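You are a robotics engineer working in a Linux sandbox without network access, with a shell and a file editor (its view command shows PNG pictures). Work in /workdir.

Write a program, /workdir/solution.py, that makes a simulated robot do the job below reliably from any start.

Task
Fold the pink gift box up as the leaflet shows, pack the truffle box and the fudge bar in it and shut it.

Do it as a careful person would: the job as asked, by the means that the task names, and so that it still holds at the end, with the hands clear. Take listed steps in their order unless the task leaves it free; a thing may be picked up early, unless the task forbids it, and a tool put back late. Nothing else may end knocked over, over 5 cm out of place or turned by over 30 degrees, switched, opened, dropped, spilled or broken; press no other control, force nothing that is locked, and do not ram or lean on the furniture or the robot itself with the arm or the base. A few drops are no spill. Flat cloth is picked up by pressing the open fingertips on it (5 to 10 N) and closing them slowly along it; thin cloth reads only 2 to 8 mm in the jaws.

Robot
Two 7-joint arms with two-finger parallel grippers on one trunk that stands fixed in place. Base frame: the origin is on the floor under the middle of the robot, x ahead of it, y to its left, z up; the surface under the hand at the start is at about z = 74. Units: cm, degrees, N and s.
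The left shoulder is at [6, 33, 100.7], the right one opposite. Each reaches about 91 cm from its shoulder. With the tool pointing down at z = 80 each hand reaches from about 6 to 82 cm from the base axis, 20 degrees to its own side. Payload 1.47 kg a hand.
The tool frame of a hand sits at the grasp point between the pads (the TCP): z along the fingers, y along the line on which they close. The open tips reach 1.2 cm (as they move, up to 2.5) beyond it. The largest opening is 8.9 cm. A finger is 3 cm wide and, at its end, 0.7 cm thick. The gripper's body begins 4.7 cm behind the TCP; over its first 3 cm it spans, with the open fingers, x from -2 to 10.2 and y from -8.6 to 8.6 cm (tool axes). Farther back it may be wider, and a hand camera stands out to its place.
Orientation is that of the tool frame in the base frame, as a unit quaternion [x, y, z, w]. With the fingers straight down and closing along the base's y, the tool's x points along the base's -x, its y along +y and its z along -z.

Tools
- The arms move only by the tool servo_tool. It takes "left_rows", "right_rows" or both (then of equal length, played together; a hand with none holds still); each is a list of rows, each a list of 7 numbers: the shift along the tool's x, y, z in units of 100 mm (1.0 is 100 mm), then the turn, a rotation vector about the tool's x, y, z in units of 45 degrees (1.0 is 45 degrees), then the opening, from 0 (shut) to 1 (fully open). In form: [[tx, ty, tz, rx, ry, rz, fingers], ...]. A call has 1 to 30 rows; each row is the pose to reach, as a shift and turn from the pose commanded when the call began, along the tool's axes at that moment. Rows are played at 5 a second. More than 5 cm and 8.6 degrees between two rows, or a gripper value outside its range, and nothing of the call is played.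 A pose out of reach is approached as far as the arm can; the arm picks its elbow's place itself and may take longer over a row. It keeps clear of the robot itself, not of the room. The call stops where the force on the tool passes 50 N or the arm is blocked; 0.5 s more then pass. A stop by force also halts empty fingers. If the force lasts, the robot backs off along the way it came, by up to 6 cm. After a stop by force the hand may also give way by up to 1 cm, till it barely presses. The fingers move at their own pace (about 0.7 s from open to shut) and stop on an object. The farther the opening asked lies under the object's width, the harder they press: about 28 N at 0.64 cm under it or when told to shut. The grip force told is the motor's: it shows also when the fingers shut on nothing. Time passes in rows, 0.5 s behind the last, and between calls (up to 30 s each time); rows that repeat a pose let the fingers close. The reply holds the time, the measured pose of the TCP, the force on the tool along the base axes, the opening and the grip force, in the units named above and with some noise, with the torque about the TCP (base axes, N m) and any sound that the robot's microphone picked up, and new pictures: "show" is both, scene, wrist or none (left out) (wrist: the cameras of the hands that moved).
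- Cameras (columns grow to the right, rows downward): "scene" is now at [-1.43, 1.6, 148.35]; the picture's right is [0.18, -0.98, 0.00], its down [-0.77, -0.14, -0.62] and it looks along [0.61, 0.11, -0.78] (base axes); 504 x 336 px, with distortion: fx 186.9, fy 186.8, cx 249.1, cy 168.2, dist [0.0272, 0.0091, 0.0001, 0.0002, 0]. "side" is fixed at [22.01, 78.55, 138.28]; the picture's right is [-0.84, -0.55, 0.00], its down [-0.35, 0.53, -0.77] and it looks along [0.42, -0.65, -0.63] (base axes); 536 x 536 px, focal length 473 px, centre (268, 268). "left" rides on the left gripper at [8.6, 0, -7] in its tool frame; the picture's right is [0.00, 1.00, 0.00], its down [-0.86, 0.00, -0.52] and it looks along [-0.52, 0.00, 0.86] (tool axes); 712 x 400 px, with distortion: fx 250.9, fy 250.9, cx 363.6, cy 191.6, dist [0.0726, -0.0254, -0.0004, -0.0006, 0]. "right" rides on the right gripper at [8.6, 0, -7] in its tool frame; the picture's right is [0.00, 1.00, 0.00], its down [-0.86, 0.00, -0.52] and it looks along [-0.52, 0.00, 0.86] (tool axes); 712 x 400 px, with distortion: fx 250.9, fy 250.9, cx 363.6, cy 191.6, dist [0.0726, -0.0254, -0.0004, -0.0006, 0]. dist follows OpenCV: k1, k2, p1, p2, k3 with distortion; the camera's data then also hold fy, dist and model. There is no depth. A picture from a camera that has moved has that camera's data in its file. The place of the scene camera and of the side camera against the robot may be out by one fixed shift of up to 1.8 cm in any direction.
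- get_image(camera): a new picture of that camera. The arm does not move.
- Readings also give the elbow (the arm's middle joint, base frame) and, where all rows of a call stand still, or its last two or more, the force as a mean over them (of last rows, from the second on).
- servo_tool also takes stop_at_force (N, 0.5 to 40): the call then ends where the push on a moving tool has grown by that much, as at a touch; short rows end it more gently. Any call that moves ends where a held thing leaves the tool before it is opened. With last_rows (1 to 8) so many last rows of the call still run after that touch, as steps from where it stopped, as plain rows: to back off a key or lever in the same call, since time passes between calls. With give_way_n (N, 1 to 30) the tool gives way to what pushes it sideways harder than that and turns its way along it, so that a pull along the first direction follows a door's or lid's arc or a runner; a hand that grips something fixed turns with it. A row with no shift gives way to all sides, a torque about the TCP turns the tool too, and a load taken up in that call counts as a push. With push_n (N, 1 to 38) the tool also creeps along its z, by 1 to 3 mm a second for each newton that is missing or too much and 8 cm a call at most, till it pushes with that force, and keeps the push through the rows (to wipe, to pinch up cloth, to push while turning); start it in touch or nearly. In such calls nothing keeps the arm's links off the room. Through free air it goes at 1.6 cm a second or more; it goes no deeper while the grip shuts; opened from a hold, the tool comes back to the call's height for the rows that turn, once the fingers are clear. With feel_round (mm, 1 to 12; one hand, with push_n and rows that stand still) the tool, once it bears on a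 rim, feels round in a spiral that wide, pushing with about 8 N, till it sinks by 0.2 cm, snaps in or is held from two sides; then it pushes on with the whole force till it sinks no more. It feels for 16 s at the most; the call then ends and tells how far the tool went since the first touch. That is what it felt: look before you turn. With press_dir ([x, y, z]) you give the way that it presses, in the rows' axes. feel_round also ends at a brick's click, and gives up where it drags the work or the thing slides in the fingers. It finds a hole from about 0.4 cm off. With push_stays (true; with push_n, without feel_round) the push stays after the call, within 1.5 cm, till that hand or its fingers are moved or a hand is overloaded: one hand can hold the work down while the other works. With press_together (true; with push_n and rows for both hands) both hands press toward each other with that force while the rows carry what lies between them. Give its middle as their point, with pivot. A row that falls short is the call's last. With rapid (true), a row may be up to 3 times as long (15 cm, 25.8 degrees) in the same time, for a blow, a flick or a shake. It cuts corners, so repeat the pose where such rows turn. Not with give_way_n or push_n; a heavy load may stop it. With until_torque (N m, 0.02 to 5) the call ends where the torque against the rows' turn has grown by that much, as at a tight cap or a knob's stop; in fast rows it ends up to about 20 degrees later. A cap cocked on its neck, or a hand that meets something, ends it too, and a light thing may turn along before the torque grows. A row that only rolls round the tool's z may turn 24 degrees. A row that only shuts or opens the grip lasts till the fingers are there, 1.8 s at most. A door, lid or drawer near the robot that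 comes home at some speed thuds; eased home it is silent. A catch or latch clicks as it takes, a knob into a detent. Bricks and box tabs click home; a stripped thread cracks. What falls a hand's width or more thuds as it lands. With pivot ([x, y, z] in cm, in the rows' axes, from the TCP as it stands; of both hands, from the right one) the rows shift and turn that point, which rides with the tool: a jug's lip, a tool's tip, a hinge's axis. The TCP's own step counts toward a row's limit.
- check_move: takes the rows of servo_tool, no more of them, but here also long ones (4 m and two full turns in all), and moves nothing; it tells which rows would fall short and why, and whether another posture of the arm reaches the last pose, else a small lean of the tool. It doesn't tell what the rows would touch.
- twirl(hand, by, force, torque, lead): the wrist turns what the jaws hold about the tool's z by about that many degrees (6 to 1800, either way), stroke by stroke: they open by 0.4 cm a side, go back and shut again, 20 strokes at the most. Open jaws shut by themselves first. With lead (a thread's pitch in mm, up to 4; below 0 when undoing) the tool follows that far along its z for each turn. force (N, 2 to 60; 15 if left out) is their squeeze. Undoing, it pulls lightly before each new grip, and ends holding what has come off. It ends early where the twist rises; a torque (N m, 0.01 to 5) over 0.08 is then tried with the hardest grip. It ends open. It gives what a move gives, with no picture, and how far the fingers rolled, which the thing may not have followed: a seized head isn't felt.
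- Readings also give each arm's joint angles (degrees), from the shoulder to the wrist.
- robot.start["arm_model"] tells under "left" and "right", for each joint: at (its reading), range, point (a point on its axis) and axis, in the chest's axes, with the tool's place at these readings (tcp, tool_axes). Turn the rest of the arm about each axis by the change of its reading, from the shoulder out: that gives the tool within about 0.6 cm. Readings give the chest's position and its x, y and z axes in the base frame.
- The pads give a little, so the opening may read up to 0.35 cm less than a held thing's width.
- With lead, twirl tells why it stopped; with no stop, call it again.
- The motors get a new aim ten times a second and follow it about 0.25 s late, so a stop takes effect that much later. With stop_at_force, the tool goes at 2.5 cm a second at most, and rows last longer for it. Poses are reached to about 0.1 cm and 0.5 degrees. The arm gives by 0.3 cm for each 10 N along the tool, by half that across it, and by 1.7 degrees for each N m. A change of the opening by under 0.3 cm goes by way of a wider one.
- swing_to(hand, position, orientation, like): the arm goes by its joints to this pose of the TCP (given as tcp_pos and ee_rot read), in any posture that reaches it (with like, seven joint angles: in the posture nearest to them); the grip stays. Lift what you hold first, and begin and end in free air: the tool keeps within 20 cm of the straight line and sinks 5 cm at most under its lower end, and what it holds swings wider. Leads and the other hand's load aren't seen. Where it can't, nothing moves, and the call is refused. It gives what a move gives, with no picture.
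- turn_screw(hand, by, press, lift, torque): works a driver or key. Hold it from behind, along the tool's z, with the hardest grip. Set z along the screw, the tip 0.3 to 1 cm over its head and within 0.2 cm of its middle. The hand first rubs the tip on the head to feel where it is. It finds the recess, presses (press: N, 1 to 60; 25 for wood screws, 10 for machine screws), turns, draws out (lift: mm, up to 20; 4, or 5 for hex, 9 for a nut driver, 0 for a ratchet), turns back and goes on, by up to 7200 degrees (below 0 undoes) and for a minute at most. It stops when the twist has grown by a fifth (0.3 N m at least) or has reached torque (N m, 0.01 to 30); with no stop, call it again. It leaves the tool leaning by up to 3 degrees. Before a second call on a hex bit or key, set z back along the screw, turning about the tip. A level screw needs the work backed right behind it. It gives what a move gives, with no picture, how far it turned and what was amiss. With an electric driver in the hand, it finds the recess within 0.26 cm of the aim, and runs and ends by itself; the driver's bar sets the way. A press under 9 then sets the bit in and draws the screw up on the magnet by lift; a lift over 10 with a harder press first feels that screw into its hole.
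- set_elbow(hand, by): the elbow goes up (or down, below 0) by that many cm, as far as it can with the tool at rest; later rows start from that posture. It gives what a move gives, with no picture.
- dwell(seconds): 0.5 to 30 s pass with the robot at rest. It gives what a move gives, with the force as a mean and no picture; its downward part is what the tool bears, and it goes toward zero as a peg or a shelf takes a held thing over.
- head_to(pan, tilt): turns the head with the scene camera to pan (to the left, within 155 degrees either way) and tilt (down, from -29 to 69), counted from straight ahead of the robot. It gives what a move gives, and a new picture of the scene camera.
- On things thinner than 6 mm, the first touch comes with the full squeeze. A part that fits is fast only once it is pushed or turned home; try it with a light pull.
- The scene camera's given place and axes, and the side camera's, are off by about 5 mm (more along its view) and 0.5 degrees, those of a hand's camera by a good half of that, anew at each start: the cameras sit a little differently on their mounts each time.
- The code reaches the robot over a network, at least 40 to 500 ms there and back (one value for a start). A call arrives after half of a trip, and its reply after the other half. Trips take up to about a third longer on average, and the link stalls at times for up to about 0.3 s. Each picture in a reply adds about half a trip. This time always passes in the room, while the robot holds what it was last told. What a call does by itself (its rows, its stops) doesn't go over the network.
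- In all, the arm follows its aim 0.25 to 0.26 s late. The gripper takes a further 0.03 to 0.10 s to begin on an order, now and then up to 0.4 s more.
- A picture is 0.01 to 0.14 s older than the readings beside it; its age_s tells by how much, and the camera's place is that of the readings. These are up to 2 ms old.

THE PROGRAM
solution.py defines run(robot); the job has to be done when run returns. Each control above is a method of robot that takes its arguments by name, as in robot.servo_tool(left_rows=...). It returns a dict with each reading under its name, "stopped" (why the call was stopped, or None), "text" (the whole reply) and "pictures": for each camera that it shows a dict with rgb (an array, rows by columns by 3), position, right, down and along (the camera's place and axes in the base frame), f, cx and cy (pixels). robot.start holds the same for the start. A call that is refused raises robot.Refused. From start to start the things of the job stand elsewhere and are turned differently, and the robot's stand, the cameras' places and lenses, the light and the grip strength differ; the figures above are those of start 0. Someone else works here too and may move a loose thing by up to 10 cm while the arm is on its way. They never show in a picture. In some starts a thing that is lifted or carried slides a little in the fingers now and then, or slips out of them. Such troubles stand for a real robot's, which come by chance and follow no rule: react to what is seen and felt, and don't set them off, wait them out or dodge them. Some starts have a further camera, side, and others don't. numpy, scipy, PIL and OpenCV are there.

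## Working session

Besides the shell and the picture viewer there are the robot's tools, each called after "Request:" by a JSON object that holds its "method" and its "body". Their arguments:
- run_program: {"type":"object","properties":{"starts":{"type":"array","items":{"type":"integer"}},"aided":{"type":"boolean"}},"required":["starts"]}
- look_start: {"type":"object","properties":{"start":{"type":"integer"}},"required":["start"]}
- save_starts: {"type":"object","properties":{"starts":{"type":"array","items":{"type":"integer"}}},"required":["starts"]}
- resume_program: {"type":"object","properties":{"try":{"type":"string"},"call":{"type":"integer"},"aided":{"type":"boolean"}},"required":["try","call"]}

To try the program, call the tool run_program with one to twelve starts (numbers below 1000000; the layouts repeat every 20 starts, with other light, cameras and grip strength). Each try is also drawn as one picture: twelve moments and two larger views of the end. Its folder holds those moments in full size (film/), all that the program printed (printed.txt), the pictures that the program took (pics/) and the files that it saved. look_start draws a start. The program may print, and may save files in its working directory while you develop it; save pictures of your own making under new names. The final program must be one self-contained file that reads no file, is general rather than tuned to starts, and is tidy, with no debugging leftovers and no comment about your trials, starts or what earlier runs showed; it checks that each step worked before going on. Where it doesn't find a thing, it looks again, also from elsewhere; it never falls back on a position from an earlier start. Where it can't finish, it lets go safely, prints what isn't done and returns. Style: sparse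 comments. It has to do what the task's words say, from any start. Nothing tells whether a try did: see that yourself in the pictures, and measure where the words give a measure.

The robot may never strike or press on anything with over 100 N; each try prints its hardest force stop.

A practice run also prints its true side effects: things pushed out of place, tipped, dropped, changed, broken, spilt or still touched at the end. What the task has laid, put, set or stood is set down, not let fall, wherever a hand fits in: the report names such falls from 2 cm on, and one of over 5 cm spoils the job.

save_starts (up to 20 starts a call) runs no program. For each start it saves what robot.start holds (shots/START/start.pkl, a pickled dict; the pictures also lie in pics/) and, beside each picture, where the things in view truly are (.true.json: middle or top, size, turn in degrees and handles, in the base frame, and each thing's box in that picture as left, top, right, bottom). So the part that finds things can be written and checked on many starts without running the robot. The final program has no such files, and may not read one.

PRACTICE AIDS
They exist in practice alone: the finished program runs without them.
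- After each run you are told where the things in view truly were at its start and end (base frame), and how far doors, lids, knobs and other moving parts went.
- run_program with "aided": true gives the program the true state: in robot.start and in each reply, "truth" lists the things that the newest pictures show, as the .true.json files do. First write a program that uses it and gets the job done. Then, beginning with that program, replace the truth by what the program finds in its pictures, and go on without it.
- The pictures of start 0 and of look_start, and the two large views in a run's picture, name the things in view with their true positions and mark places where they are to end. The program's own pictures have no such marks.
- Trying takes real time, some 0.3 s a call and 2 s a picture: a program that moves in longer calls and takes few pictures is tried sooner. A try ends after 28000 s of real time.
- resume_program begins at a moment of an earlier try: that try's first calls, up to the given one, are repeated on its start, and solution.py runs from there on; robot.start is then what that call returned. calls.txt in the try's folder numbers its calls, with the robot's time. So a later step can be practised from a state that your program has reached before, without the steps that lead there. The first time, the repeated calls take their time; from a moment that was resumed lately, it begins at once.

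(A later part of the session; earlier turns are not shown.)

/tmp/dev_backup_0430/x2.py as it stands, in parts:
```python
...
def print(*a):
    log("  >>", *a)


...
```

```bash
cd /workdir/dev; cat sides.py; ./lg 2 200
```

```text
def astride(box, name, side, u, lean, w=0.0):
    """Fingers on both sides of an upright panel, leaning along it toward one side."""
    crease, end = box.crease(name, (u, PANELS[name][1][1])), np.array([SIGN[side], 0, 0])
    up, (cos, sin) = crease.along(box[name]), (np.cos(np.radians(lean)), np.sin(np.radians(lean)))
    return finger_at(crease.at(box[name], 3.4 if name == "front" else 9.0), frame(-up * cos - end * sin, x=up * sin - end * cos)).but(w=w)


def ear_path(box, side, end):
    s, back = SIGN[side], end == "back"
    crease = box.crease(f"{side} {end} ear", (s * EAR_U, HALF_V + 4.2 if back else -HALF_V - 3.7))
    path = []
    for a in steps(-24 if back else -80, 140 if back else 168, 12):
        swing = np.radians(np.interp(a, [40, 130], [0, 40]) if back else 0)
        lean, roll = (42, np.interp(a, [20, 70], [-28 * s, 0])) if back else (np.interp(a, [-50, 20], [0, 22]), 0)
        path.append(pushing(crease, a, 4.4, leaning([s * np.cos(swing), -np.sin(swing)], lean, roll)))
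    return path


def rolled(box, side, outer, inner):
    """The side wall with its outer part at one angle and its inner part pointing at another."""
    top = min((inner - outer) / 2, 90)
    return box.folded(**{side + " outer": outer, side + " top": top, side + " inner": inner - outer - top})


def one_finger(point, normal, R, w, finger):
    """Pose in which one finger of the open hand touches a plane at a point, pressing along its normal."""
    outline = (PAD_HALF, 0, 0), (PAD_HALF, PAD_THICK, 0), (1.1, 1.35, -1.0)
    corners = np.array([(-x, finger * (w / 2 + y), z) for x, y, z in outline]) @ R.T
    lead = corners @ normal
    weight = np.exp((lead - lead.max()) / 0.15)
    contact = weight @ corners / weight.sum()
    return finger_at(np.asarray(point, float) - contact - normal * (lead.max() - contact @ normal), R, w)


def nutcracker(point, normal, R, back, back_normal, most):
    """One finger presses at a point while the other reaches to the plane behind it."""
    finger = 1 if R[:, 1] @ back_normal > 0 else -1
    w = most
    for _ in range(2):
        pose = one_finger(point, normal, R, w, finger)
        tip = pose.p + R @ [0, -finger * w / 2, reach(w)]
        w = float(np.clip(w + (tip - back) @ back_normal / max(finger * R[:, 1] @ back_normal, 0.2), 0, most))
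    return one_finger(point, normal, R, w, finger)


def bend(box, side):
    return max(0.0, box[side + " top"] + box[side + " inner"])


def rise(box, side, u=SIDE_END):
    """The angle at which a point of the side flap stands, seen from the flap's foot."""
    R, t = box.placing(side + " inner")
    p = R @ flat([SIGN[side] * u, 0]) + t
    return np.degrees(np.arctan2(p[2] - CARD / 2, SIGN[side] * p[0] - HALF_U))


def flap_shapes(side):
    return [{side + " outer": outer, side + " top": 0.45 * bent, side + " inner": 0.55 * bent}
            for outer, bent in product(steps(0, 90, 7.5), (0, 15, 30, 45, 60, 80, 100, 120))]


def lift_path(box, side, top=98):
    """From below a side flap that stands off the table, up to upright."""
    crease, length, aside = box.crease(side + " outer"), SIDE_END - HALF_U, np.array([2.0 * SIGN[side], 0, 0])
    path = [ramp(crease, a, length, 35, d, gap=0) for a, d in ((14, -1.5), (14, 1.4), (22, 1.7), (30, 2), (38, 2.2), (46, 2.3))]
    path += [pushing(crease, a, 10.6, leaning(crease.out, 35)) for a in steps(55, top + rise(box, side, 21.4) - box[side + " outer"])]
    return [path[0].moved(aside + UP)] + path


def roll_path(box, side):
    """The top and the inner wall rolled over the ears, with the other finger backing the outer wall."""
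    s, wall = SIGN[side], box.crease(side + " outer")
    # Leaning far toward its own shoulder, the left hand would have a straight wrist.
    lean, v = (21, -2.4) if side == "left" else (35, -1.6)

    def turned(deg):
        return rot([0, s, 0], np.interp(deg, [180, 215], [20, 0])) @ leaning([0, -1], lean)

    def contact(deg):
        hinge = rolled(box, side, 92, deg).crease(side + " inner", (s * 17.8, v)).o
        r, normal = np.interp(deg, [110, 140, 215, 240, 270], [3.7, 4.3, 4.6, 4.5, 3.5]), wall.along(deg + 90)
        return hinge + r * wall.along(deg) - normal * CARD / 2, normal

    first = 105 + min(bend(box, side), 40)
    point, normal = contact(first)
    a, b = Pose(point, leaning(wall.out, 35), 0), Pose(point, turned(first), 0)
    turning, rolling = [touching(point, normal, a.towards(b, k).R) for k in np.linspace(0, 1, 9)], []
    for deg in np.r_[np.linspace(first, 180, 8)[1:], steps(180, 270, 7)[1:]]:
        back = wall.at(90, 3) + np.interp(deg, [140, 190], [1.5, -0.15]) * wall.out
        rolling.append(nutcracker(*contact(deg), turned(deg), back, -wall.out, np.interp(deg, [first, max(150, first + 20)], [0, 7])))
    return turning, rolling


class Grip:
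    """One hand's hold on the front wall or the lid."""

    def __init__(self, hand, name, u, lean):
        self.hand, self.name, self.u, self.lean = hand, name, u, lean

    def pose(self, box, w=0.0):
        return astride(box, self.name, self.hand, self.u, self.lean, w)

    def take(self, job, **angles):
        q = job.approach(lambda box: {self.hand: self.pose(box, 4.0 if self.name == "front" else 7.0)}, 9, 2)[self.hand]
        job.move(self.hand, [q.back(7.5), q, q] + [q.but(w=0)] * 3, cm=2.5)
        if not 0.1 < job.arms.width(self.hand) < 0.8:
            raise Stop(f"the {self.hand} hand missed the card")
        self.set(job, **angles)

    def set(self, job, **angles):
        """Bring the held panels to these angles and bear on them a little."""
        way = [job.box.folded(**{k: job.box[k] * (1 - s) + a * s for k, a in angles.items()}) for s in (0.25, 0.5, 0.75, 1, 1, 1)]
        job.move(self.hand, [self.pose(b).moved(-0.12 * UP) for b in way], cm=1.5, deg=4)
        job.box = way[-1]

    def leave(self, job):
        job.move(self.hand, [job.here(self.hand).but(w=4.5)] * 3)
        job.park(self.hand, 8, 3)


FRONT_GRIP = {hand: Grip(hand, "front", 5 * SIGN[hand], 35) for hand in HANDS}
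LID_GRIP = Grip("left", "lid", -8.8, 84)
CARRY_GRIPS = [Grip(hand, "front", u, lean) for hand, u, lean in product(HANDS, (4, -4), (0, 20))]


def plan_carry(job, goal, grips):
    """The grip and the way, clear of other things, that bring the box farthest toward its goal."""
    box, table, best = job.box.folded(front=88), job.table, (np.inf,)
    rim, base, held = outline(box), flat(PANELS["base"][3]), [grip.pose(box) for grip in grips]
    for dx, dy in product((0, -5), (0, 4, 8, 12, 17)):
        way = [Box(*(box.o + s * (goal.o - box.o) + np.array([dx, dy, 0]) * np.sin(np.pi * s)), box.yaw + s * wrapped(goal.yaw - box.yaw), box.angles)
               for s in np.linspace(0, 1, 13)]
        room, foot = table.room(np.array([b.at(rim) for b in way])), np.array([b.at(base)[:, 0].min() for b in way])
        lack = 5 * np.maximum(0, min(2.5, room[0]) - room) + 2 * np.maximum(0, min(table.edge, foot[0]) - foot)
        for grip, q in zip(grips, held):
            strain = [job.arms.chain[grip.hand].strain(b.at(q.p)[None], b.R @ q.R[:, 2])[0] for b in way]
            worst = np.maximum.accumulate(lack + strain) + 0.03 * np.hypot(dx, dy) + 0.2 * (grip.u < 0) + 0.5 * (grip.hand == "left")
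            best = min(best, *((worst[n] + (12 - n) / 2, grip, way[:n + 1]) for n in (12, 9, 6, 4)), key=lambda c: c[0])
    return best[1:]


def bring(job, stage, slack=1.0):
    """Slide the box by its front wall to a good place for the next work."""
    for _ in range(3):
        goal, worse = job.table.best_place(stage, job.box)
        if worse < slack:
            return
        rest, grip = job.box["front"], plan_carry(job, goal, CARRY_GRIPS)[0]
        grip.take(job, front=88)
        way, q = plan_carry(job, goal, [grip])[1], job.here(grip.hand)
        if job.arms.go({grip.hand: [b.pose(q.moved(0.25 * UP)) for b in way] + [way[-1].pose(q)] * 2}, cm=2, deg=4):
            job.box = way[-1]
        grip.leave(job)
        job.box = job.box.folded(front=rest)
        job.park_both()
        job.see(reach=(12, 45))


def side_scoop(side):
    crease, length = BLANK.crease(side + " outer"), TAB_END - HALF_U
    path = scoop(crease, length, 97, lift=1.3, over=0.45, gap=6.0)
    return path, path[-2:-6:-1] + [ramp(crease, a, length, 35, depth, gap=6.0) for a, depth in ((55, 1.5), (42, 1.5), (36, 1), (36, -2))]


def side_stage():
    shape = BLANK.folded(front=88, back=62)
    poses = [("left", LID_GRIP.pose(shape))]
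    for side in HANDS:
        poses += [(side, q) for q in (side_scoop(side)[0][0], ear_path(shape, side, "back")[0], roll_path(shape, side)[1][-1])]
    return Stage((53, 16, -90), (-90,), shape, poses, [(0, -HALF_V - 1)])


def fold_ears(job):
    bring(job, side_stage())
    for side in ("right", "left"):
        ends = [end for end in ("back", "front") if job.box[f"{side} {end} ear"] < 60]
        if not ends:
            continue
        grip = FRONT_GRIP[OTHER[side]]
        grip.take(job, front=88)
        for end in ends:
            path = ear_path(job.box, side, end)
            back = path[-2:-9 if end == "back" else -10:-1]
            job.prepare(side, path + back)
            job.hover(side, path[0], 8, 2)
            job.move(side, path + path[-1:] * 3, cm=2.5)
            job.move(side, back, cm=3)
            job.park(side, 7, 3)
            job.see({f"{side} {end} ear": 72 if end == "back" else 87}, cameras=[side])
        grip.leave(job)


def raise_sides(job):
    bring(job, side_stage(), 4)
    for side in HANDS:
        if job.box[side + " outer"] > 30:
            continue
        grip, (path, back) = FRONT_GRIP[OTHER[side]], side_scoop(side)
        if rise(job.box, side) > 14:
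            path = lift_path(job.box, side)
            back = path[:0:-1]
        grip.take(job, front=80)
        job.hover(side, path[0], 0, 6)
        job.see()
        job.move(side, [path[0].moved(UP)])
        job.move(side, path + path[-1:] * 3)
        job.move(side, back, cm=3)
        job.park(side, 3, 3)
        job.see({side + " outer": 45}, flap_shapes(side), cameras=[side])
        grip.set(job, front=91)
        grip.leave(job)
        job.box = job.box.folded(front=84)


def latched(side):
    return {side + " outer": 90, side + " top": 80, side + " inner": 99, side + " front ear": 90, side + " back ear": 90}


def latch(job, side, pose):
    """Squeeze the double wall flat and stroke it downward until its tabs click into their slots."""
    arms, before = job.arms, job.arms.clicks
    for k in range(10):
        gap, q = max(arms.width(side) - 0.3, 1.0) if k else 2.2, pose.moved(-0.2 * min(k, 2) * UP)
        job.move(side, [q.but(w=gap)] * 3 + [q.but(w=0)] * 3)
        if arms.width(side) > 1.15:
            continue
        rest, level = arms.aim[side].but(w=0.45), arms.pose(side).p[2]
        loaded = rest.moved(-job.give(side) @ (17 * UP))
        arms.must({side: [rest] * 3})
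        for stroke in (0.9, 1.3, 1.7, 2.1):
            arms.must({side: [loaded.moved(-stroke * UP)] * 3}, cm=0.5)
            if arms.clicks >= before + 2 or level - arms.pose(side).p[2] > 1.1 or arms.force(side)[2] > 30:
                break
        arms.must({side: [arms.aim[side].but(w=1.4)] * 3})
        if arms.clicks > before:
            break
    job.move(side, [pose.but(w=3.5)] * 2 + [pose.but(w=3.5).back(4)])
    return arms.clicks > before


def roll_side(job, side):
    first = OTHER[side] + " inner" not in job.settled
    grip = LID_GRIP if first else FRONT_GRIP[OTHER[side]]
    if bend(job.box, side) > 45:
        raise Stop(f"the {side} wall has sprung out and curled")
    grip.take(job, **({"back": 68} if first else {"front": 84}))
    path = lift_path(job.box, side)
    whole = path + sum(roll_path(job.box, side), [])
    job.prepare(side, whole + [whole[-1].moved(-2 * UP), whole[-1].back(4)])
    job.hover(side, path[0], 4, 2)
    job.move(side, path + path[-1:] * 2, cm=2.5)
    if first:
        grip.set(job, back=91, lid=job.box["lid"] + 2)
    turning, rolling = roll_path(job.box, side)
    job.move(side, turning + turning[-1:] * 2, cm=2.5)
    job.box = job.box.folded(**{side + " top": job.box[side + " top"] + 6, side + " inner": job.box[side + " inner"] + 5,
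                                side + " front ear": 90, side + " back ear": 90})
    job.see({side + " outer": 90})
    if job.box[side + " outer"] < 75:
        raise Stop(f"the {side} wall did not come up")
    for part in (rolling[:9], rolling[9:15], rolling[15:-3]):
        if not job.arms.go({side: [job.box.pose(q) for q in part + part[-1:] * 2]}, cm=2.5):
            nearest = np.argmin([np.linalg.norm(q.p - job.here(side).p) for q in part])
            job.move(side, part[nearest:] + part[-1:] * 2, cm=1.5, deg=4)
        if np.linalg.norm(job.arms.force(side)) > 28:
            raise Stop(f"the {side} inner wall jammed")
    if latch(job, side, rolling[-1].moved(-0.7 * UP)):
        job.settled.update(latched(side))
    job.park(side, 5, 2)
    grip.leave(job)
    job.box = job.box.folded(lid=0, back=84, **latched(side))
== 049_start3/
   swing left [10, 6, 0, 118, 0, 56, -125] 
   swing right [29, 18, 1, 102, 0, 60, -125] 
#1 folding the front wall up @13 t=18 real=28 {'swi': 9, 'ser': 8, 'get': 6} (55,8,-74)
  drag 35/578 w220? 659/757 w3 [26 t=45]  moved [5.2, 9.3] -11.2 | err -0.06 -0.05 -0.0 
  drag 507/530 w2 [35 t=65]  moved [-0.3, 0.5] 0.5 | err -0.09 0.12 0.1 
  approach 211/342 w7 [41 t=76]  | err -0.07 -0.00 0.0 
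  lift_flap 112/202 w9 [46 t=82]  | err -0.05 0.00 -0.0 
  raise_front 82/115 w5 [57 t=102] front=34 | err 0.08 0.01 0.1 
   ! [59] stopped in row 2 (right hand): the held thing left the tool
  raise_front 506/644 w4 [65 t=120] front=82 Lfe=-34 Rfe=-33 moved [-0.1, 0.5] 0.6 | err -0.09 0.06 0.2 
#2 folding the back wall up @65 t=120 real=221 {'swi': 9, 'ser': 179, 'get': 18} (58,16,2)
  approach 203/263 w5 [69 t=128]  | err -0.03 0.09 0.2 
  lift_flap 52/93 w10 [75 t=136]  | err -0.26 0.20 -0.3 
  raise_back 147/194 w4 [86 t=157]  | err -0.04 0.17 0.1 
  >> folding the back wall up: the back wall stayed flat
  attempt 873/1027 w4 [92 t=167]  | err -0.03 0.02 0.1 
  approach 192/255 w7 [96 t=173]  | err 0.01 0.09 0.1 
  lift_flap 48/81 w7 [103 t=182]  | err -0.26 0.18 -0.3 
  raise_back 110/146 w5 [117 t=209] back=24 | err -0.02 0.14 0.1 
   swing left [-37, 21, 4, 101, 42, 94, -134] 
  raise_back 422/541 w5 [127 t=232] back=65 | err -0.05 0.06 0.0 
#3 folding the ears in @127 t=232 real=417 {'swi': 11, 'ser': 350, 'get': 34} (58,16,1)
  approach 342/436 w3 [130 t=237]  | err -0.12 0.12 -0.0 
  bring 470/542 w3 [138 t=255] Lfe=-31 back=58 moved [0.7, -0.5] 0.3 | err -0.05 -0.13 0.0 
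  approach 316/368 w2 [141 t=257]  | err -0.01 -0.15 -0.1 
   swing right [8, -2, 0, 133, 66, 63, -123] 
  fold_ears 221/301 w1 [150 t=278] lid=0 Rbe=73 | err 0.02 0.00 -0.3 
  fold_ears 216/304 w3 [155 t=292] Rfe=94 | err 0.04 -0.02 -0.3 Rfe+7
  approach 302/356 w2 [160 t=299] front=84 Rfe=90 | err -0.08 -0.14 0.1 
  fold_ears 199/259 w2 [167 t=316] Lbe=72 | err -0.10 -0.07 0.2 
  fold_ears 199/267 w2 [172 t=330] Lfe=95 | err -0.13 -0.16 -0.1 Lfe+7
#4 folding the side walls up @174 t=336 real=638 {'swi': 14, 'ser': 549, 'get': 45} (51,15,-90)
  approach 299/377 w2 [177 t=339] front=84 | err -0.09 -0.15 -0.1 Lfe+6
  raise_sides 37/91 w3? 293/595 w6 [183 t=348] back=60 | err -0.13 0.12 0.6 Lfe+6
  raise_sides 172/239 w3 [189 t=362] back=57 Lo=46 | err -0.10 -0.07 0.2 Lfe+5
  approach 297/363 w1 [195 t=373] Lfe=88 | err 0.02 -0.12 0.1 Rfe+4
  raise_sides 32/75 w3? 318/559 w5 [201 t=381]  | err 0.13 -0.07 -0.1 Rfe+4
   swing right [8, -2, -1, 133, 66, 63, -123] 
  raise_sides 160/240 w2 [209 t=399] Ro=48 | err 0.02 -0.04 -0.0 Ro+4 Rfe+4
#5 rolling the right wall in @212 t=409 real=795 {'swi': 20, 'ser': 677, 'get': 58} (51,15,-90)
  approach 293/454 w8 [215 t=411]  | err 0.02 -0.01 -0.0 
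  roll_side 191/299 w21 [223 t=430] Lo=38 Ro=91 moved [-0.3, -0.6] -1.1 | err -0.02 0.01 0.1 Lbe-13
   ! [225] stopped in row 8 (right hand): the held thing left the tool
   ! [234] heard: click, click
  latch True [2.01, 1.87, 1.76, 1.57, 1.13, 1.05, 0.95, 1.37, 3.43]
   swing right [9, -3, -1, 134, 66, 62, -123] 
#6 rolling the left wall in @241 t=467 real=907 {'swi': 27, 'ser': 775, 'get': 62} (51,16,-91)
  approach 197/325 w3 [244 t=469] back=87 moved [-0.0, -0.8] 1.1 | err 0.01 -0.07 -0.1 
   swing left [-83, 19, 52, 114, 32, 86, -130] 
  roll_side 104/187 w4 [253 t=488] Lo=89 | err 0.06 0.22 -0.0 
   ! [255] stopped in row 7 (left hand): the held thing left the tool
   ! [263] heard: click, click
  latch True [1.92, 1.69, 1.52, 0.98, 0.98, 0.98, 1.36, 3.44]
   swing left [-38, 11, 2, 114, 41, 93, -139] 
#7 packing the truffle box @270 t=524 real=1020 {'swi': 38, 'ser': 870, 'get': 65} (50,16,-90)
  pack 278/467 w11 [272 t=524] back=88 | err -0.02 -0.00 0.1 
  truffle box [274] at [41.5 12.1  0.6] err [-0.2 -0.2 -0.6] 1 tilt 0
   swing right [19, 17, -4, 112, -36, 48, 95] 
  truffle box [279] at [41.4 12.3  0.6] err [-0.1 -0.  -0.6] 1 tilt 0
  truffle box [281] at [41.5 12.4  0.6] err [ 0.   0.  -0.6] 0 tilt 0
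  truffle box [286] at [-3.1 -1.5  8.8] err [0.3 0.1 0. ] 3 tilt 0
  pack 84/211 w18 [290 t=558]  | err -0.05 -0.02 0.6 
  truffle box [291] at [-3.   0.2  0.3] err [-0. -0.  0.] 1 tilt 0
   swing right [9, -5, -1, 136, 66, 62, -123] 
#8 packing the fudge bar @294 t=567 real=1093 {'swi': 50, 'ser': 922, 'get': 73} (50,16,-90)
  pack 278/466 w15 [296 t=567]  | err -0.04 -0.04 0.4 
  fudge bar [298] at [34.9 21.   0.6] err [-0.1 -0.1 -0.6] 0 tilt 0
   swing right [24, 34, -6, 86, -29, 53, 86] 
  fudge bar [303] at [34.9 21.1  0.6] err [-0.1 -0.  -0.6] 0 tilt 0
  fudge bar [305] at [34.9 21.1  0.6] err [-0.1 -0.  -0.6] 0 tilt 0
  fudge bar [310] at [ 3.2 -1.7  8.8] err [ 0.   0.1 -0.2] 1 tilt 0
  pack 85/212 w15 [314 t=601]  | err 0.09 -0.04 0.5 
  fudge bar [315] at [3.  0.3 0.3] err [0.1 0.1 0. ] 1 tilt 0
   swing right [9, -5, -1, 136, 66, 62, -123] 
#9 shutting the lid @318 t=610 real=1163 {'swi': 62, 'ser': 970, 'get': 81} (50,15,-90)
  approach 207/386 w2 [321 t=612]  | err -0.04 -0.04 0.1 
  bring 259/516 w13 [328 t=626]  | err -0.07 0.01 0.0 
   swing right [29, -3, -25, 134, 63, 64, -124] 
  approach 73/160 w12 [334 t=635]  | err -0.25 -0.06 0.3 
   swing left [-35, 10, 2, 116, 43, 91, -137] 
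   swing right [5, -3, -1, 134, 64, 65, -124] 
  fold_wings 275/541 w10 [346 t=666] lid=24 Lw=88 Rw=96 | err -0.09 0.01 0.1 Lw+8 Rw+17
  >> shutting the lid: the wings sprang out
  attempt 487/844 w8 [352 t=674] Rw=92 | err -0.08 -0.01 -0.0 Lw+6 Rw+12
   swing right [-79, -15, 78, 133, 74, 78, -128] 
  approach 187/339 w6 [358 t=691] Lw=81 Rw=83 | err 0.04 0.01 0.2 
   ! [361] left hand out of reach, : row 3 (row 3: the arm would meet the robot's body; short by 2.9 cm and 0.0 degrees)
  >> shutting the lid: the left hand was held up
   ! [363] left hand out of reach, : row 1 (row 1: the arm would meet the robot's body; short by 2.5 cm and 0.0 degrees)
   swing right [5, -3, -1, 134, 64, 65, -124] 
FAILED shutting the lid 366
== 049_start9/
   swing left [-20, 13, 1, 108, 0, 58, -125] 
   swing right [47, 27, 1, 88, 0, 65, -125] 
#1 folding the front wall up @13 t=16 real=26 {'swi': 5, 'ser': 9, 'get': 7} (57,33,-53)
  drag 492/626 w1 [23 t=40]  moved [-1.5, -0.1] 2.8 | err -0.21 -0.04 -0.1 
  drag 468/520 w2 [32 t=56]  moved [0.1, 0.2] -1.2 | err -0.16 0.14 0.1 
   swing right [19, 1, 0, 130, 72, 54, -119] 
  approach 208/342 w6 [40 t=70]  | err -0.09 -0.08 -0.1 
  lift_flap 109/214 w10 [47 t=80]  | err 0.10 -0.06 -0.1 
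  raise_front 145/238 w4 [57 t=98]  | err 0.04 -0.08 -0.1 
  >> folding the front wall up: the front wall stayed flat
  attempt 810/924 w2 [63 t=108]  | err -0.05 0.03 -0.1 
  approach 212/347 w5 [67 t=115]  | err -0.08 -0.11 -0.1 
  lift_flap 121/200 w7 [74 t=125]  | err 0.02 -0.17 -0.1 
  raise_front 90/117 w4 [83 t=142] front=34 | err 0.05 -0.06 -0.1 
  raise_front 484/630 w1 [90 t=160] front=81 Lfe=-32 Rfe=-32 | err -0.11 0.03 -0.2 
#2 folding the back wall up @90 t=160 real=288 {'swi': 7, 'ser': 233, 'get': 29} (51,24,-1)
  approach 441/546 w3 [93 t=168]  | err -0.17 0.10 -0.2 
   swing right [3, 6, 2, 123, 64, 65, -122] 
  bring 503/633 w1 [103 t=188]  | err -0.10 0.01 -0.1 
  approach 181/262 w4 [107 t=194]  | err -0.00 -0.01 0.0 
  lift_flap 66/104 w9 [111 t=199]  moved [-0.3, 0.1] -0.3 | err -0.30 0.12 -0.2 
  raise_back 38/141 w39? 311/543 w42? 310/542 w41? [126 t=226] back=25 moved [0.2, -0.4] 0.5 | err -0.06 -0.02 0.2 back+17 lid-25
  raise_back 252/524 w54? 446/903 w70? 445/903 w71? [135 t=254] Lfe=-30 back=54 | err -0.04 -0.03 -0.2 back+36 lid-75
  >> folding the back wall up: it did not work
  attempt 451/905 w69? 451/904 w69? 453/908 w66? [138 t=254] back=50 lid=5 | err -0.06 -0.01 -0.2 back+32 lid-70
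  approach 137/345 w3 [142 t=273] back=47 | err -0.07 -0.06 -0.0 back+29 lid-71
  raise_back 90/319 w23 [149 t=283] back=40 | err 0.01 0.02 0.2 back+23 lid-73
  raise_back 239/538 w51? 418/915 w76? 441/920 w68? [158 t=303] back=83 lid=-40 | err 0.03 -0.06 -0.1 back+64 lid-120
#3 folding the ears in @158 t=303 real=540 {'swi': 9, 'ser': 420, 'get': 62} (56,14,-0)
  approach 269/569 w8 [161 t=315]  | err 0.05 -0.08 0.2 back+64 lid-122
   ! [166] the left forearm leant on something, up to 14 N
   swing left [-60, 26, 5, 92, 28, 108, -147] stopped (left hand): the arm was blocked; the commanded pose is now the measured one
   ! [168] the left forearm leant on something, up to 10 N
   ! [169] the left forearm leant on something, up to 13 N
  bring 326/658 w356? 517/1105 w342? 524/1103 w350? [172 t=337] back=76 moved [0.4, -0.4] 0.1 | err 0.05 -0.08 0.2 
   ! [173] the left forearm leant on something, up to 17 N / stopped in row 2 (left hand): the arm was blocked
  >> folding the ears in: the left hand was held up
   ! [175] the left forearm leant on something, up to 25 N / stopped in row 2 (left hand): the arm was blocked (forearm on something outside)
   swing left [-60, 25, 5, 94, 28, 108, -147] stopped (left hand): the arm was blocked; the commanded pose is now the measured one
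  attempt 527/1099 w342? 531/1104 w342? 545/1112 w349? [181 t=350] back=68 | err 0.04 -0.03 0.2 
  approach 246/523 w112? 452/971 w117? 76/861 w172? [185 t=355]  | err 0.10 -0.11 0.3 lid-119
  fold_ears 144/345 w305? 341/866 w88? 85/700 w78? [194 t=376] back=63 Rbe=-8 | err 0.18 0.08 -0.3 back+46 lid-117
   swing right [40, -4, -1, 137, 83, 40, -116] 
  fold_ears 155/363 w274? 370/916 w48? 388/925 w51? [203 t=401] Rfe=94 back=43 lid=-45 Rbe=-16 | err 0.19 0.05 -0.1 back+26 lid-122 Rfe+6
   swing left [-60, 25, 5, 94, 28, 108, -147] stopped (left hand): the arm was blocked; the commanded pose is now the measured one
   ! [207] the left forearm leant on something, up to 8 N
  approach 251/590 w27 [210 t=418] front=83 Rfe=87 back=28 lid=-52 Rbe=-8 | err -0.04 -0.09 0.3 lid-128 Rbe-6
   ! [213] the left forearm leant on something, up to 61 N / stopped in row 3 (left hand): the arm was blocked (forearm on something outside)
  >> folding the ears in: the left hand was held up
   ! [214] the left forearm leant on something, up to 13 N
   ! [215] the left forearm leant on something, up to 21 N / stopped in row 3 (left hand): the force on the tool passed its limit at 50 N (the readings are from after the stop)
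   swing left [-60, 25, 5, 94, 28, 108, -147] stopped (left hand): the arm was blocked; the commanded pose is now the measured one
   ! [217] the left forearm leant on something, up to 15 N
FAILED folding the ears in 218
```

```bash
cd /workdir/runs/049_start3; ls; sed -n 328,366p trace.txt | cut -c1-260; ls film pics | head -40; cat ../../dev/t13.py
```

```text
calls.txt
film
film.png
log.txt
moves.pkl
pics
printed.txt
sees.pkl
solution.py
states.pkl
trace.txt
328 626.4 get_i view<see<see<bring<fold_wings<close_up [('l', 0, 0, None), ('r', 0, 0, None)]
329 630.0 swing swing<swing<prepare<prepare<fold_wings<close_u [('l', 0, 8.85, [-0.2, 0.4, 0.1]), ('r', 0, 8.83, [-0.2, 0.2, -0.2], '16 -3 -12 134 64 65 -124')]
330 631.0 servo play<swing<prepare<prepare<fold_wings<close_u [('l', 0, 8.85, [-0.35, 0.09, 0.19]), ('r', 2, 8.83, [-0.36, 0.13, -0.23], '16 -3 -12 134 64 65 -124')]
331 632.9 servo play<hover<approach<fold_wings<close_up [('l', 6, 2.97, [-0.3, 0.4, -1.5], '-19 4 17 115 18 63 -86'), ('r', 0, 8.83, [0.3, 0.2, 0.1])]
332 634.8 servo play<hover<approach<fold_wings<close_up [('l', 0, 2.97, [-0.6, 0.4, 0.1]), ('r', 6, 3.02, [0.3, 0.6, 0.5], '28 40 -6 62 22 80 -85')]
333 634.8 get_i view<see<see<approach<fold_wings<close_up [('l', 0, 0, None), ('r', 0, 0, None)]
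334 634.8 get_i view<see<see<approach<fold_wings<close_up [('l', 0, 0, None), ('r', 0, 0, None)]
335 638.6 servo play<fold_wings<close_up [('l', 8, 0.29, [0.44, 0.02, -0.19], '-18 6 17 120 19 54 -86'), ('r', 8, 0.29, [0.07, 0.36, 0.22], '30 41 -5 69 22 72 -86')]
336 644.4 servo play<fold_wings<close_up [('l', 26, 0.29, [-0.2, 0.5, -1.0], '-50 -41 72 165 -33 -11 80'), ('r', 26, 0.29, [-0.6, 0.4, 3.8], '105 34 -67 136 -15 -13 54')]
337 647.2 servo play<fold_wings<close_up [('l', 10, 2.39, [-0.3, 0.9, -0.4], '21 -19 -27 147 0 44 10'), ('r', 0, 0.31, [-0.7, 1.1, 4.6])]
338 652.7 servo play<fold_wings<close_up [('l', 0, 2.39, [0.7, 0.5, -0.2]), ('r', 23, 2.41, [0.5, -0.1, 0.9], '60 19 -40 109 27 53 -8')]
339 654.7 servo play<park<park_both<fold_wings<close_up [('l', 7, 8.88, [-0.7, 0.6, -0.1], '19 -16 -30 135 2 54 4'), ('r', 0, 2.41, [-0.8, -0.4, 0.4])]
340 658.3 swing swing<swing<park<park_both<fold_wings<close_up [('l', 0, 8.88, [0.6, 0.6, 0.1], '-33 10 -0 116 43 92 -137'), ('r', 0, 2.41, [0.3, -0.2, -0.3])]
341 659.3 servo play<swing<park<park_both<fold_wings<close_up [('l', 2, 8.88, [-0.13, -0.12, 0.02], '-33 10 -0 116 43 92 -137'), ('r', 0, 2.41, [-0.12, 0.0, -0.35])]
342 661.5 servo play<park<park_both<fold_wings<close_up [('l', 0, 8.88, [-0.3, 0.0, -0.2]), ('r', 8, 8.88, [0.8, 0.1, -0.2], '68 -9 -44 128 4 52 7')]
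343 665.0 swing swing<swing<park<park_both<fold_wings<close_up [('l', 0, 8.88, [0.9, 0.2, -0.2]), ('r', 0, 8.88, [-0.2, -1.1, 0.4], '12 -3 -8 134 64 65 -124')]
344 666.0 servo play<swing<park<park_both<fold_wings<close_up [('l', 0, 8.88, [0.07, 0.29, -0.44]), ('r', 2, 8.88, [-0.17, 0.26, -0.11], '12 -3 -8 134 64 65 -124')]
345 666.0 get_i view<see<see<fold_wings<close_up [('l', 0, 0, None), ('r', 0, 0, None)]
346 666.0 get_i view<see<see<fold_wings<close_up [('l', 0, 0, None), ('r', 0, 0, None)]
347 670.3 servo play<draw_back [('l', 3, 8.88, [-0.21, 0.19, 0.0], '-33 10 -0 116 43 92 -137'), ('r', 3, 8.88, [-0.04, -0.12, -0.07], '12 -3 -8 134 64 65 -124')]
348 672.3 servo play<park<draw_back [('l', 7, 8.88, [0.8, 0.9, 0.1], '-33 10 -0 116 43 91 -137'), ('r', 0, 8.88, [0.0, 0.0, 1.1])]
349 674.5 servo play<park<draw_back [('l', 0, 8.88, [-0.2, 0.2, 0.4]), ('r', 7, 8.88, [-0.3, -0.1, -1.2], '12 -3 -8 134 64 64 -124')]
350 674.5 get_i view<see<see [('l', 0, 0, None), ('r', 0, 0, None)]
351 674.5 get_i view<see<see [('l', 0, 0, None), ('r', 0, 0, None)]
352 674.5 get_i view<see<see [('l', 0, 0, None), ('r', 0, 0, None)]
353 683.5 swing swing<swing<prepare<prepare<fold_wings<close_u [('l', 0, 8.88, [0.0, -0.1, 0.3]), ('r', 0, 8.88, [-0.2, -1.1, -0.3], '-74 -12 75 133 72 75 -127')]
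354 684.5 servo play<swing<prepare<prepare<fold_wings<close_u [('l', 0, 8.88, [0.12, -0.3, 0.2]), ('r', 2, 8.88, [0.2, -0.14, 0.12], '-74 -12 75 133 71 75 -127')]
355 688.0 servo play<hover<approach<fold_wings<close_up [('l', 14, 3.05, [-0.5, -0.2, 0.3], '-35 -54 71 160 60 22 -2'), ('r', 0, 8.88, [0.1, 0.9, 0.7])]
356 690.8 servo play<hover<approach<fold_wings<close_up [('l', 0, 3.05, [-0.2, -0.1, 0.1]), ('r', 11, 3.0, [-0.2, -0.2, 0.5], '-53 -61 92 127 78 33 -16')]
357 690.8 get_i view<see<see<approach<fold_wings<close_up [('l', 0, 0, None), ('r', 0, 0, None)]
358 690.8 get_i view<see<see<approach<fold_wings<close_up [('l', 0, 0, None), ('r', 0, 0, None)]
359 694.6 servo play<fold_wings<close_up [('l', 9, 0.3, [0.52, -1.42, -0.03], '-47 -34 82 157 63 3 -16'), ('r', 9, 0.31, [0.2, 1.16, 0.12], '-64 -59 100 122 88 30 -36')]
360 700.7 servo play<fold_wings<close_up [('l', 26, 0.25, [0.1, 0.0, -2.1], '-54 -31 99 160 66 -15 -1'), ('r', 26, 0.27, [0.1, -2.2, 3.1], '-59 -66 102 125 103 22 -35')]
361 702.2 servo play<fold_wings<close_up [('l', 10, 2.38, [0.5, -0.5, -0.2], '-52 -33 97 160 67 -12 -1'), ('r', 0, 0.33, [-1.1, 1.4, 3.2])]
362 703.6 servo play<draw_back [('l', 3, 4.38, [-0.07, -0.3, 0.17], '-52 -33 97 160 67 -12 -1'), ('r', 3, 2.28, [0.14, -0.16, 0.4], '-59 -66 102 125 103 22 -36')]
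363 704.4 servo play<park<draw_back [('l', 9, 4.38, [0.3, -0.6, -0.3], '-52 -33 97 160 67 -12 -1'), ('r', 0, 2.28, [0.6, 0.3, 0.4])]
364 706.9 servo play<park<draw_back [('l', 0, 4.38, [0.9, 0.4, 0.3]), ('r', 9, 8.82, [-0.4, 0.1, 0.4], '-38 -54 74 151 98 26 -54')]
365 709.2 swing swing<swing<park<draw_back [('l', 0, 4.38, [0.0, 0.6, -0.7]), ('r', 0, 8.87, [-1.4, -1.0, 0.1], '4 -3 -0 134 64 65 -124')]
366 710.2 servo play<swing<park<draw_back [('l', 0, 4.38, [-0.41, 0.81, -0.23]), ('r', 2, 8.85, [0.05, -0.2, -0.08], '4 -3 -0 134 64 65 -124')]
film:
00_0s.png
01_32s.png
02_65s.png
03_90s.png
04_134s.png
05_167s.png
06_248s.png
07_312s.png
08_405s.png
09_505s.png
10_658s.png
11_710s.png

pics:
000_left.json
000_left.png
000_right.json
000_right.png
000_scene.json
000_scene.png
000_side.json
000_side.png
006_left.json
006_left.png
007_right.json
007_right.png
009_left.json
009_left.png
010_right.json
010_right.png
011_scene.json
011_scene.png
013_left.json
013_left.png
014_right.json
014_right.png
028_left.json
028_left.png
029_scene.json
from mimic import *
ns=load('base.py','kin.py','motion.py','geom.py'); globals().update(ns)
np.set_printoptions(precision=2,suppress=True,linewidth=200)
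def show(run,calls):
    d=glob.glob('/workdir/runs/'+run)[0]; M=moves(run); S=pickle.load(open(d+'/sees.pkl','rb')); aim={}
    for n,name,k,r in M:
        for h in HANDS:
            m=Pose(r[h+'_tcp_pos'],Rot.from_quat(r[h+'_ee_rot']).as_matrix(),r[h+'_gripper_width']); rows=k.get(h+'_rows')
            if h not in aim or rows and r['stopped']: aim[h]=m
            elif name=='swing_to' and k['hand']==h: aim[h]=Pose(k['position'],Rot.from_quat(k['orientation']).as_matrix(),0)
            elif rows: a=aim[h]; x=rows[-1]; aim[h]=Pose(a.p+a.R@np.array(x[:3])*10,a.R@Rot.from_rotvec(np.radians(45)*np.array(x[3:6])).as_matrix(),0)
            if n in calls and (rows or k.get('hand')==h):
                t=[s for s in S if s['call']<=n][-1]['true']; b=Box(*t[0],t[1])
                c=b.local(m.p+(finger_corners(m.w)[:4]+[0,0,reach(m.w)])@m.R.T)
                print(run,n,name[:2],h[0],'off',(m.p-aim[h].p)@b.R,'%.1f'%angle_between(m.R,aim[h].R),'tips v',c[:,1],'z',c[:,2]) 
if __name__=='__main__': show(sys.argv[1],eval(sys.argv[2]))
```

```bash
cd /workdir/runs/049_start3; ls pics | tail -22; python3 - <<'E'
from PIL import Image
import glob
fs=['film/10_658s.png']+sorted(glob.glob('pics/3[34]*.png'))
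print(fs)
ims=[Image.open(f).convert('RGB') for f in fs]
print([i.size for i in ims])
E
sed -n '/^33[0-9]/,/^34[0-5]/p' calls.txt | cut -c1-200 | head -20
```

```text
369_left.json
369_left.png
370_right.json
370_right.png
375_left.json
375_left.png
376_right.json
376_right.png
388_left.json
388_left.png
389_right.json
389_right.png
393_left.json
393_left.png
394_right.json
394_right.png
395_scene.json
395_scene.png
400_left.json
400_left.png
401_right.json
401_right.png
['film/10_658s.png', 'pics/330_right.png', 'pics/335_left.png', 'pics/336_right.png', 'pics/338_right.png', 'pics/343_right.png', 'pics/345_right.png']
[(640, 400), (712, 400), (712, 400), (712, 400), (712, 400), (712, 400), (712, 400)]
330 631.0 s servo_tool
331 632.9 s servo_tool
332 634.8 s servo_tool
333 635.0 s get_image
334 635.2 s get_image
335 638.6 s servo_tool
336 644.4 s servo_tool
337 647.2 s servo_tool
338 652.7 s servo_tool
339 654.7 s servo_tool
340 658.3 s swing_to
```

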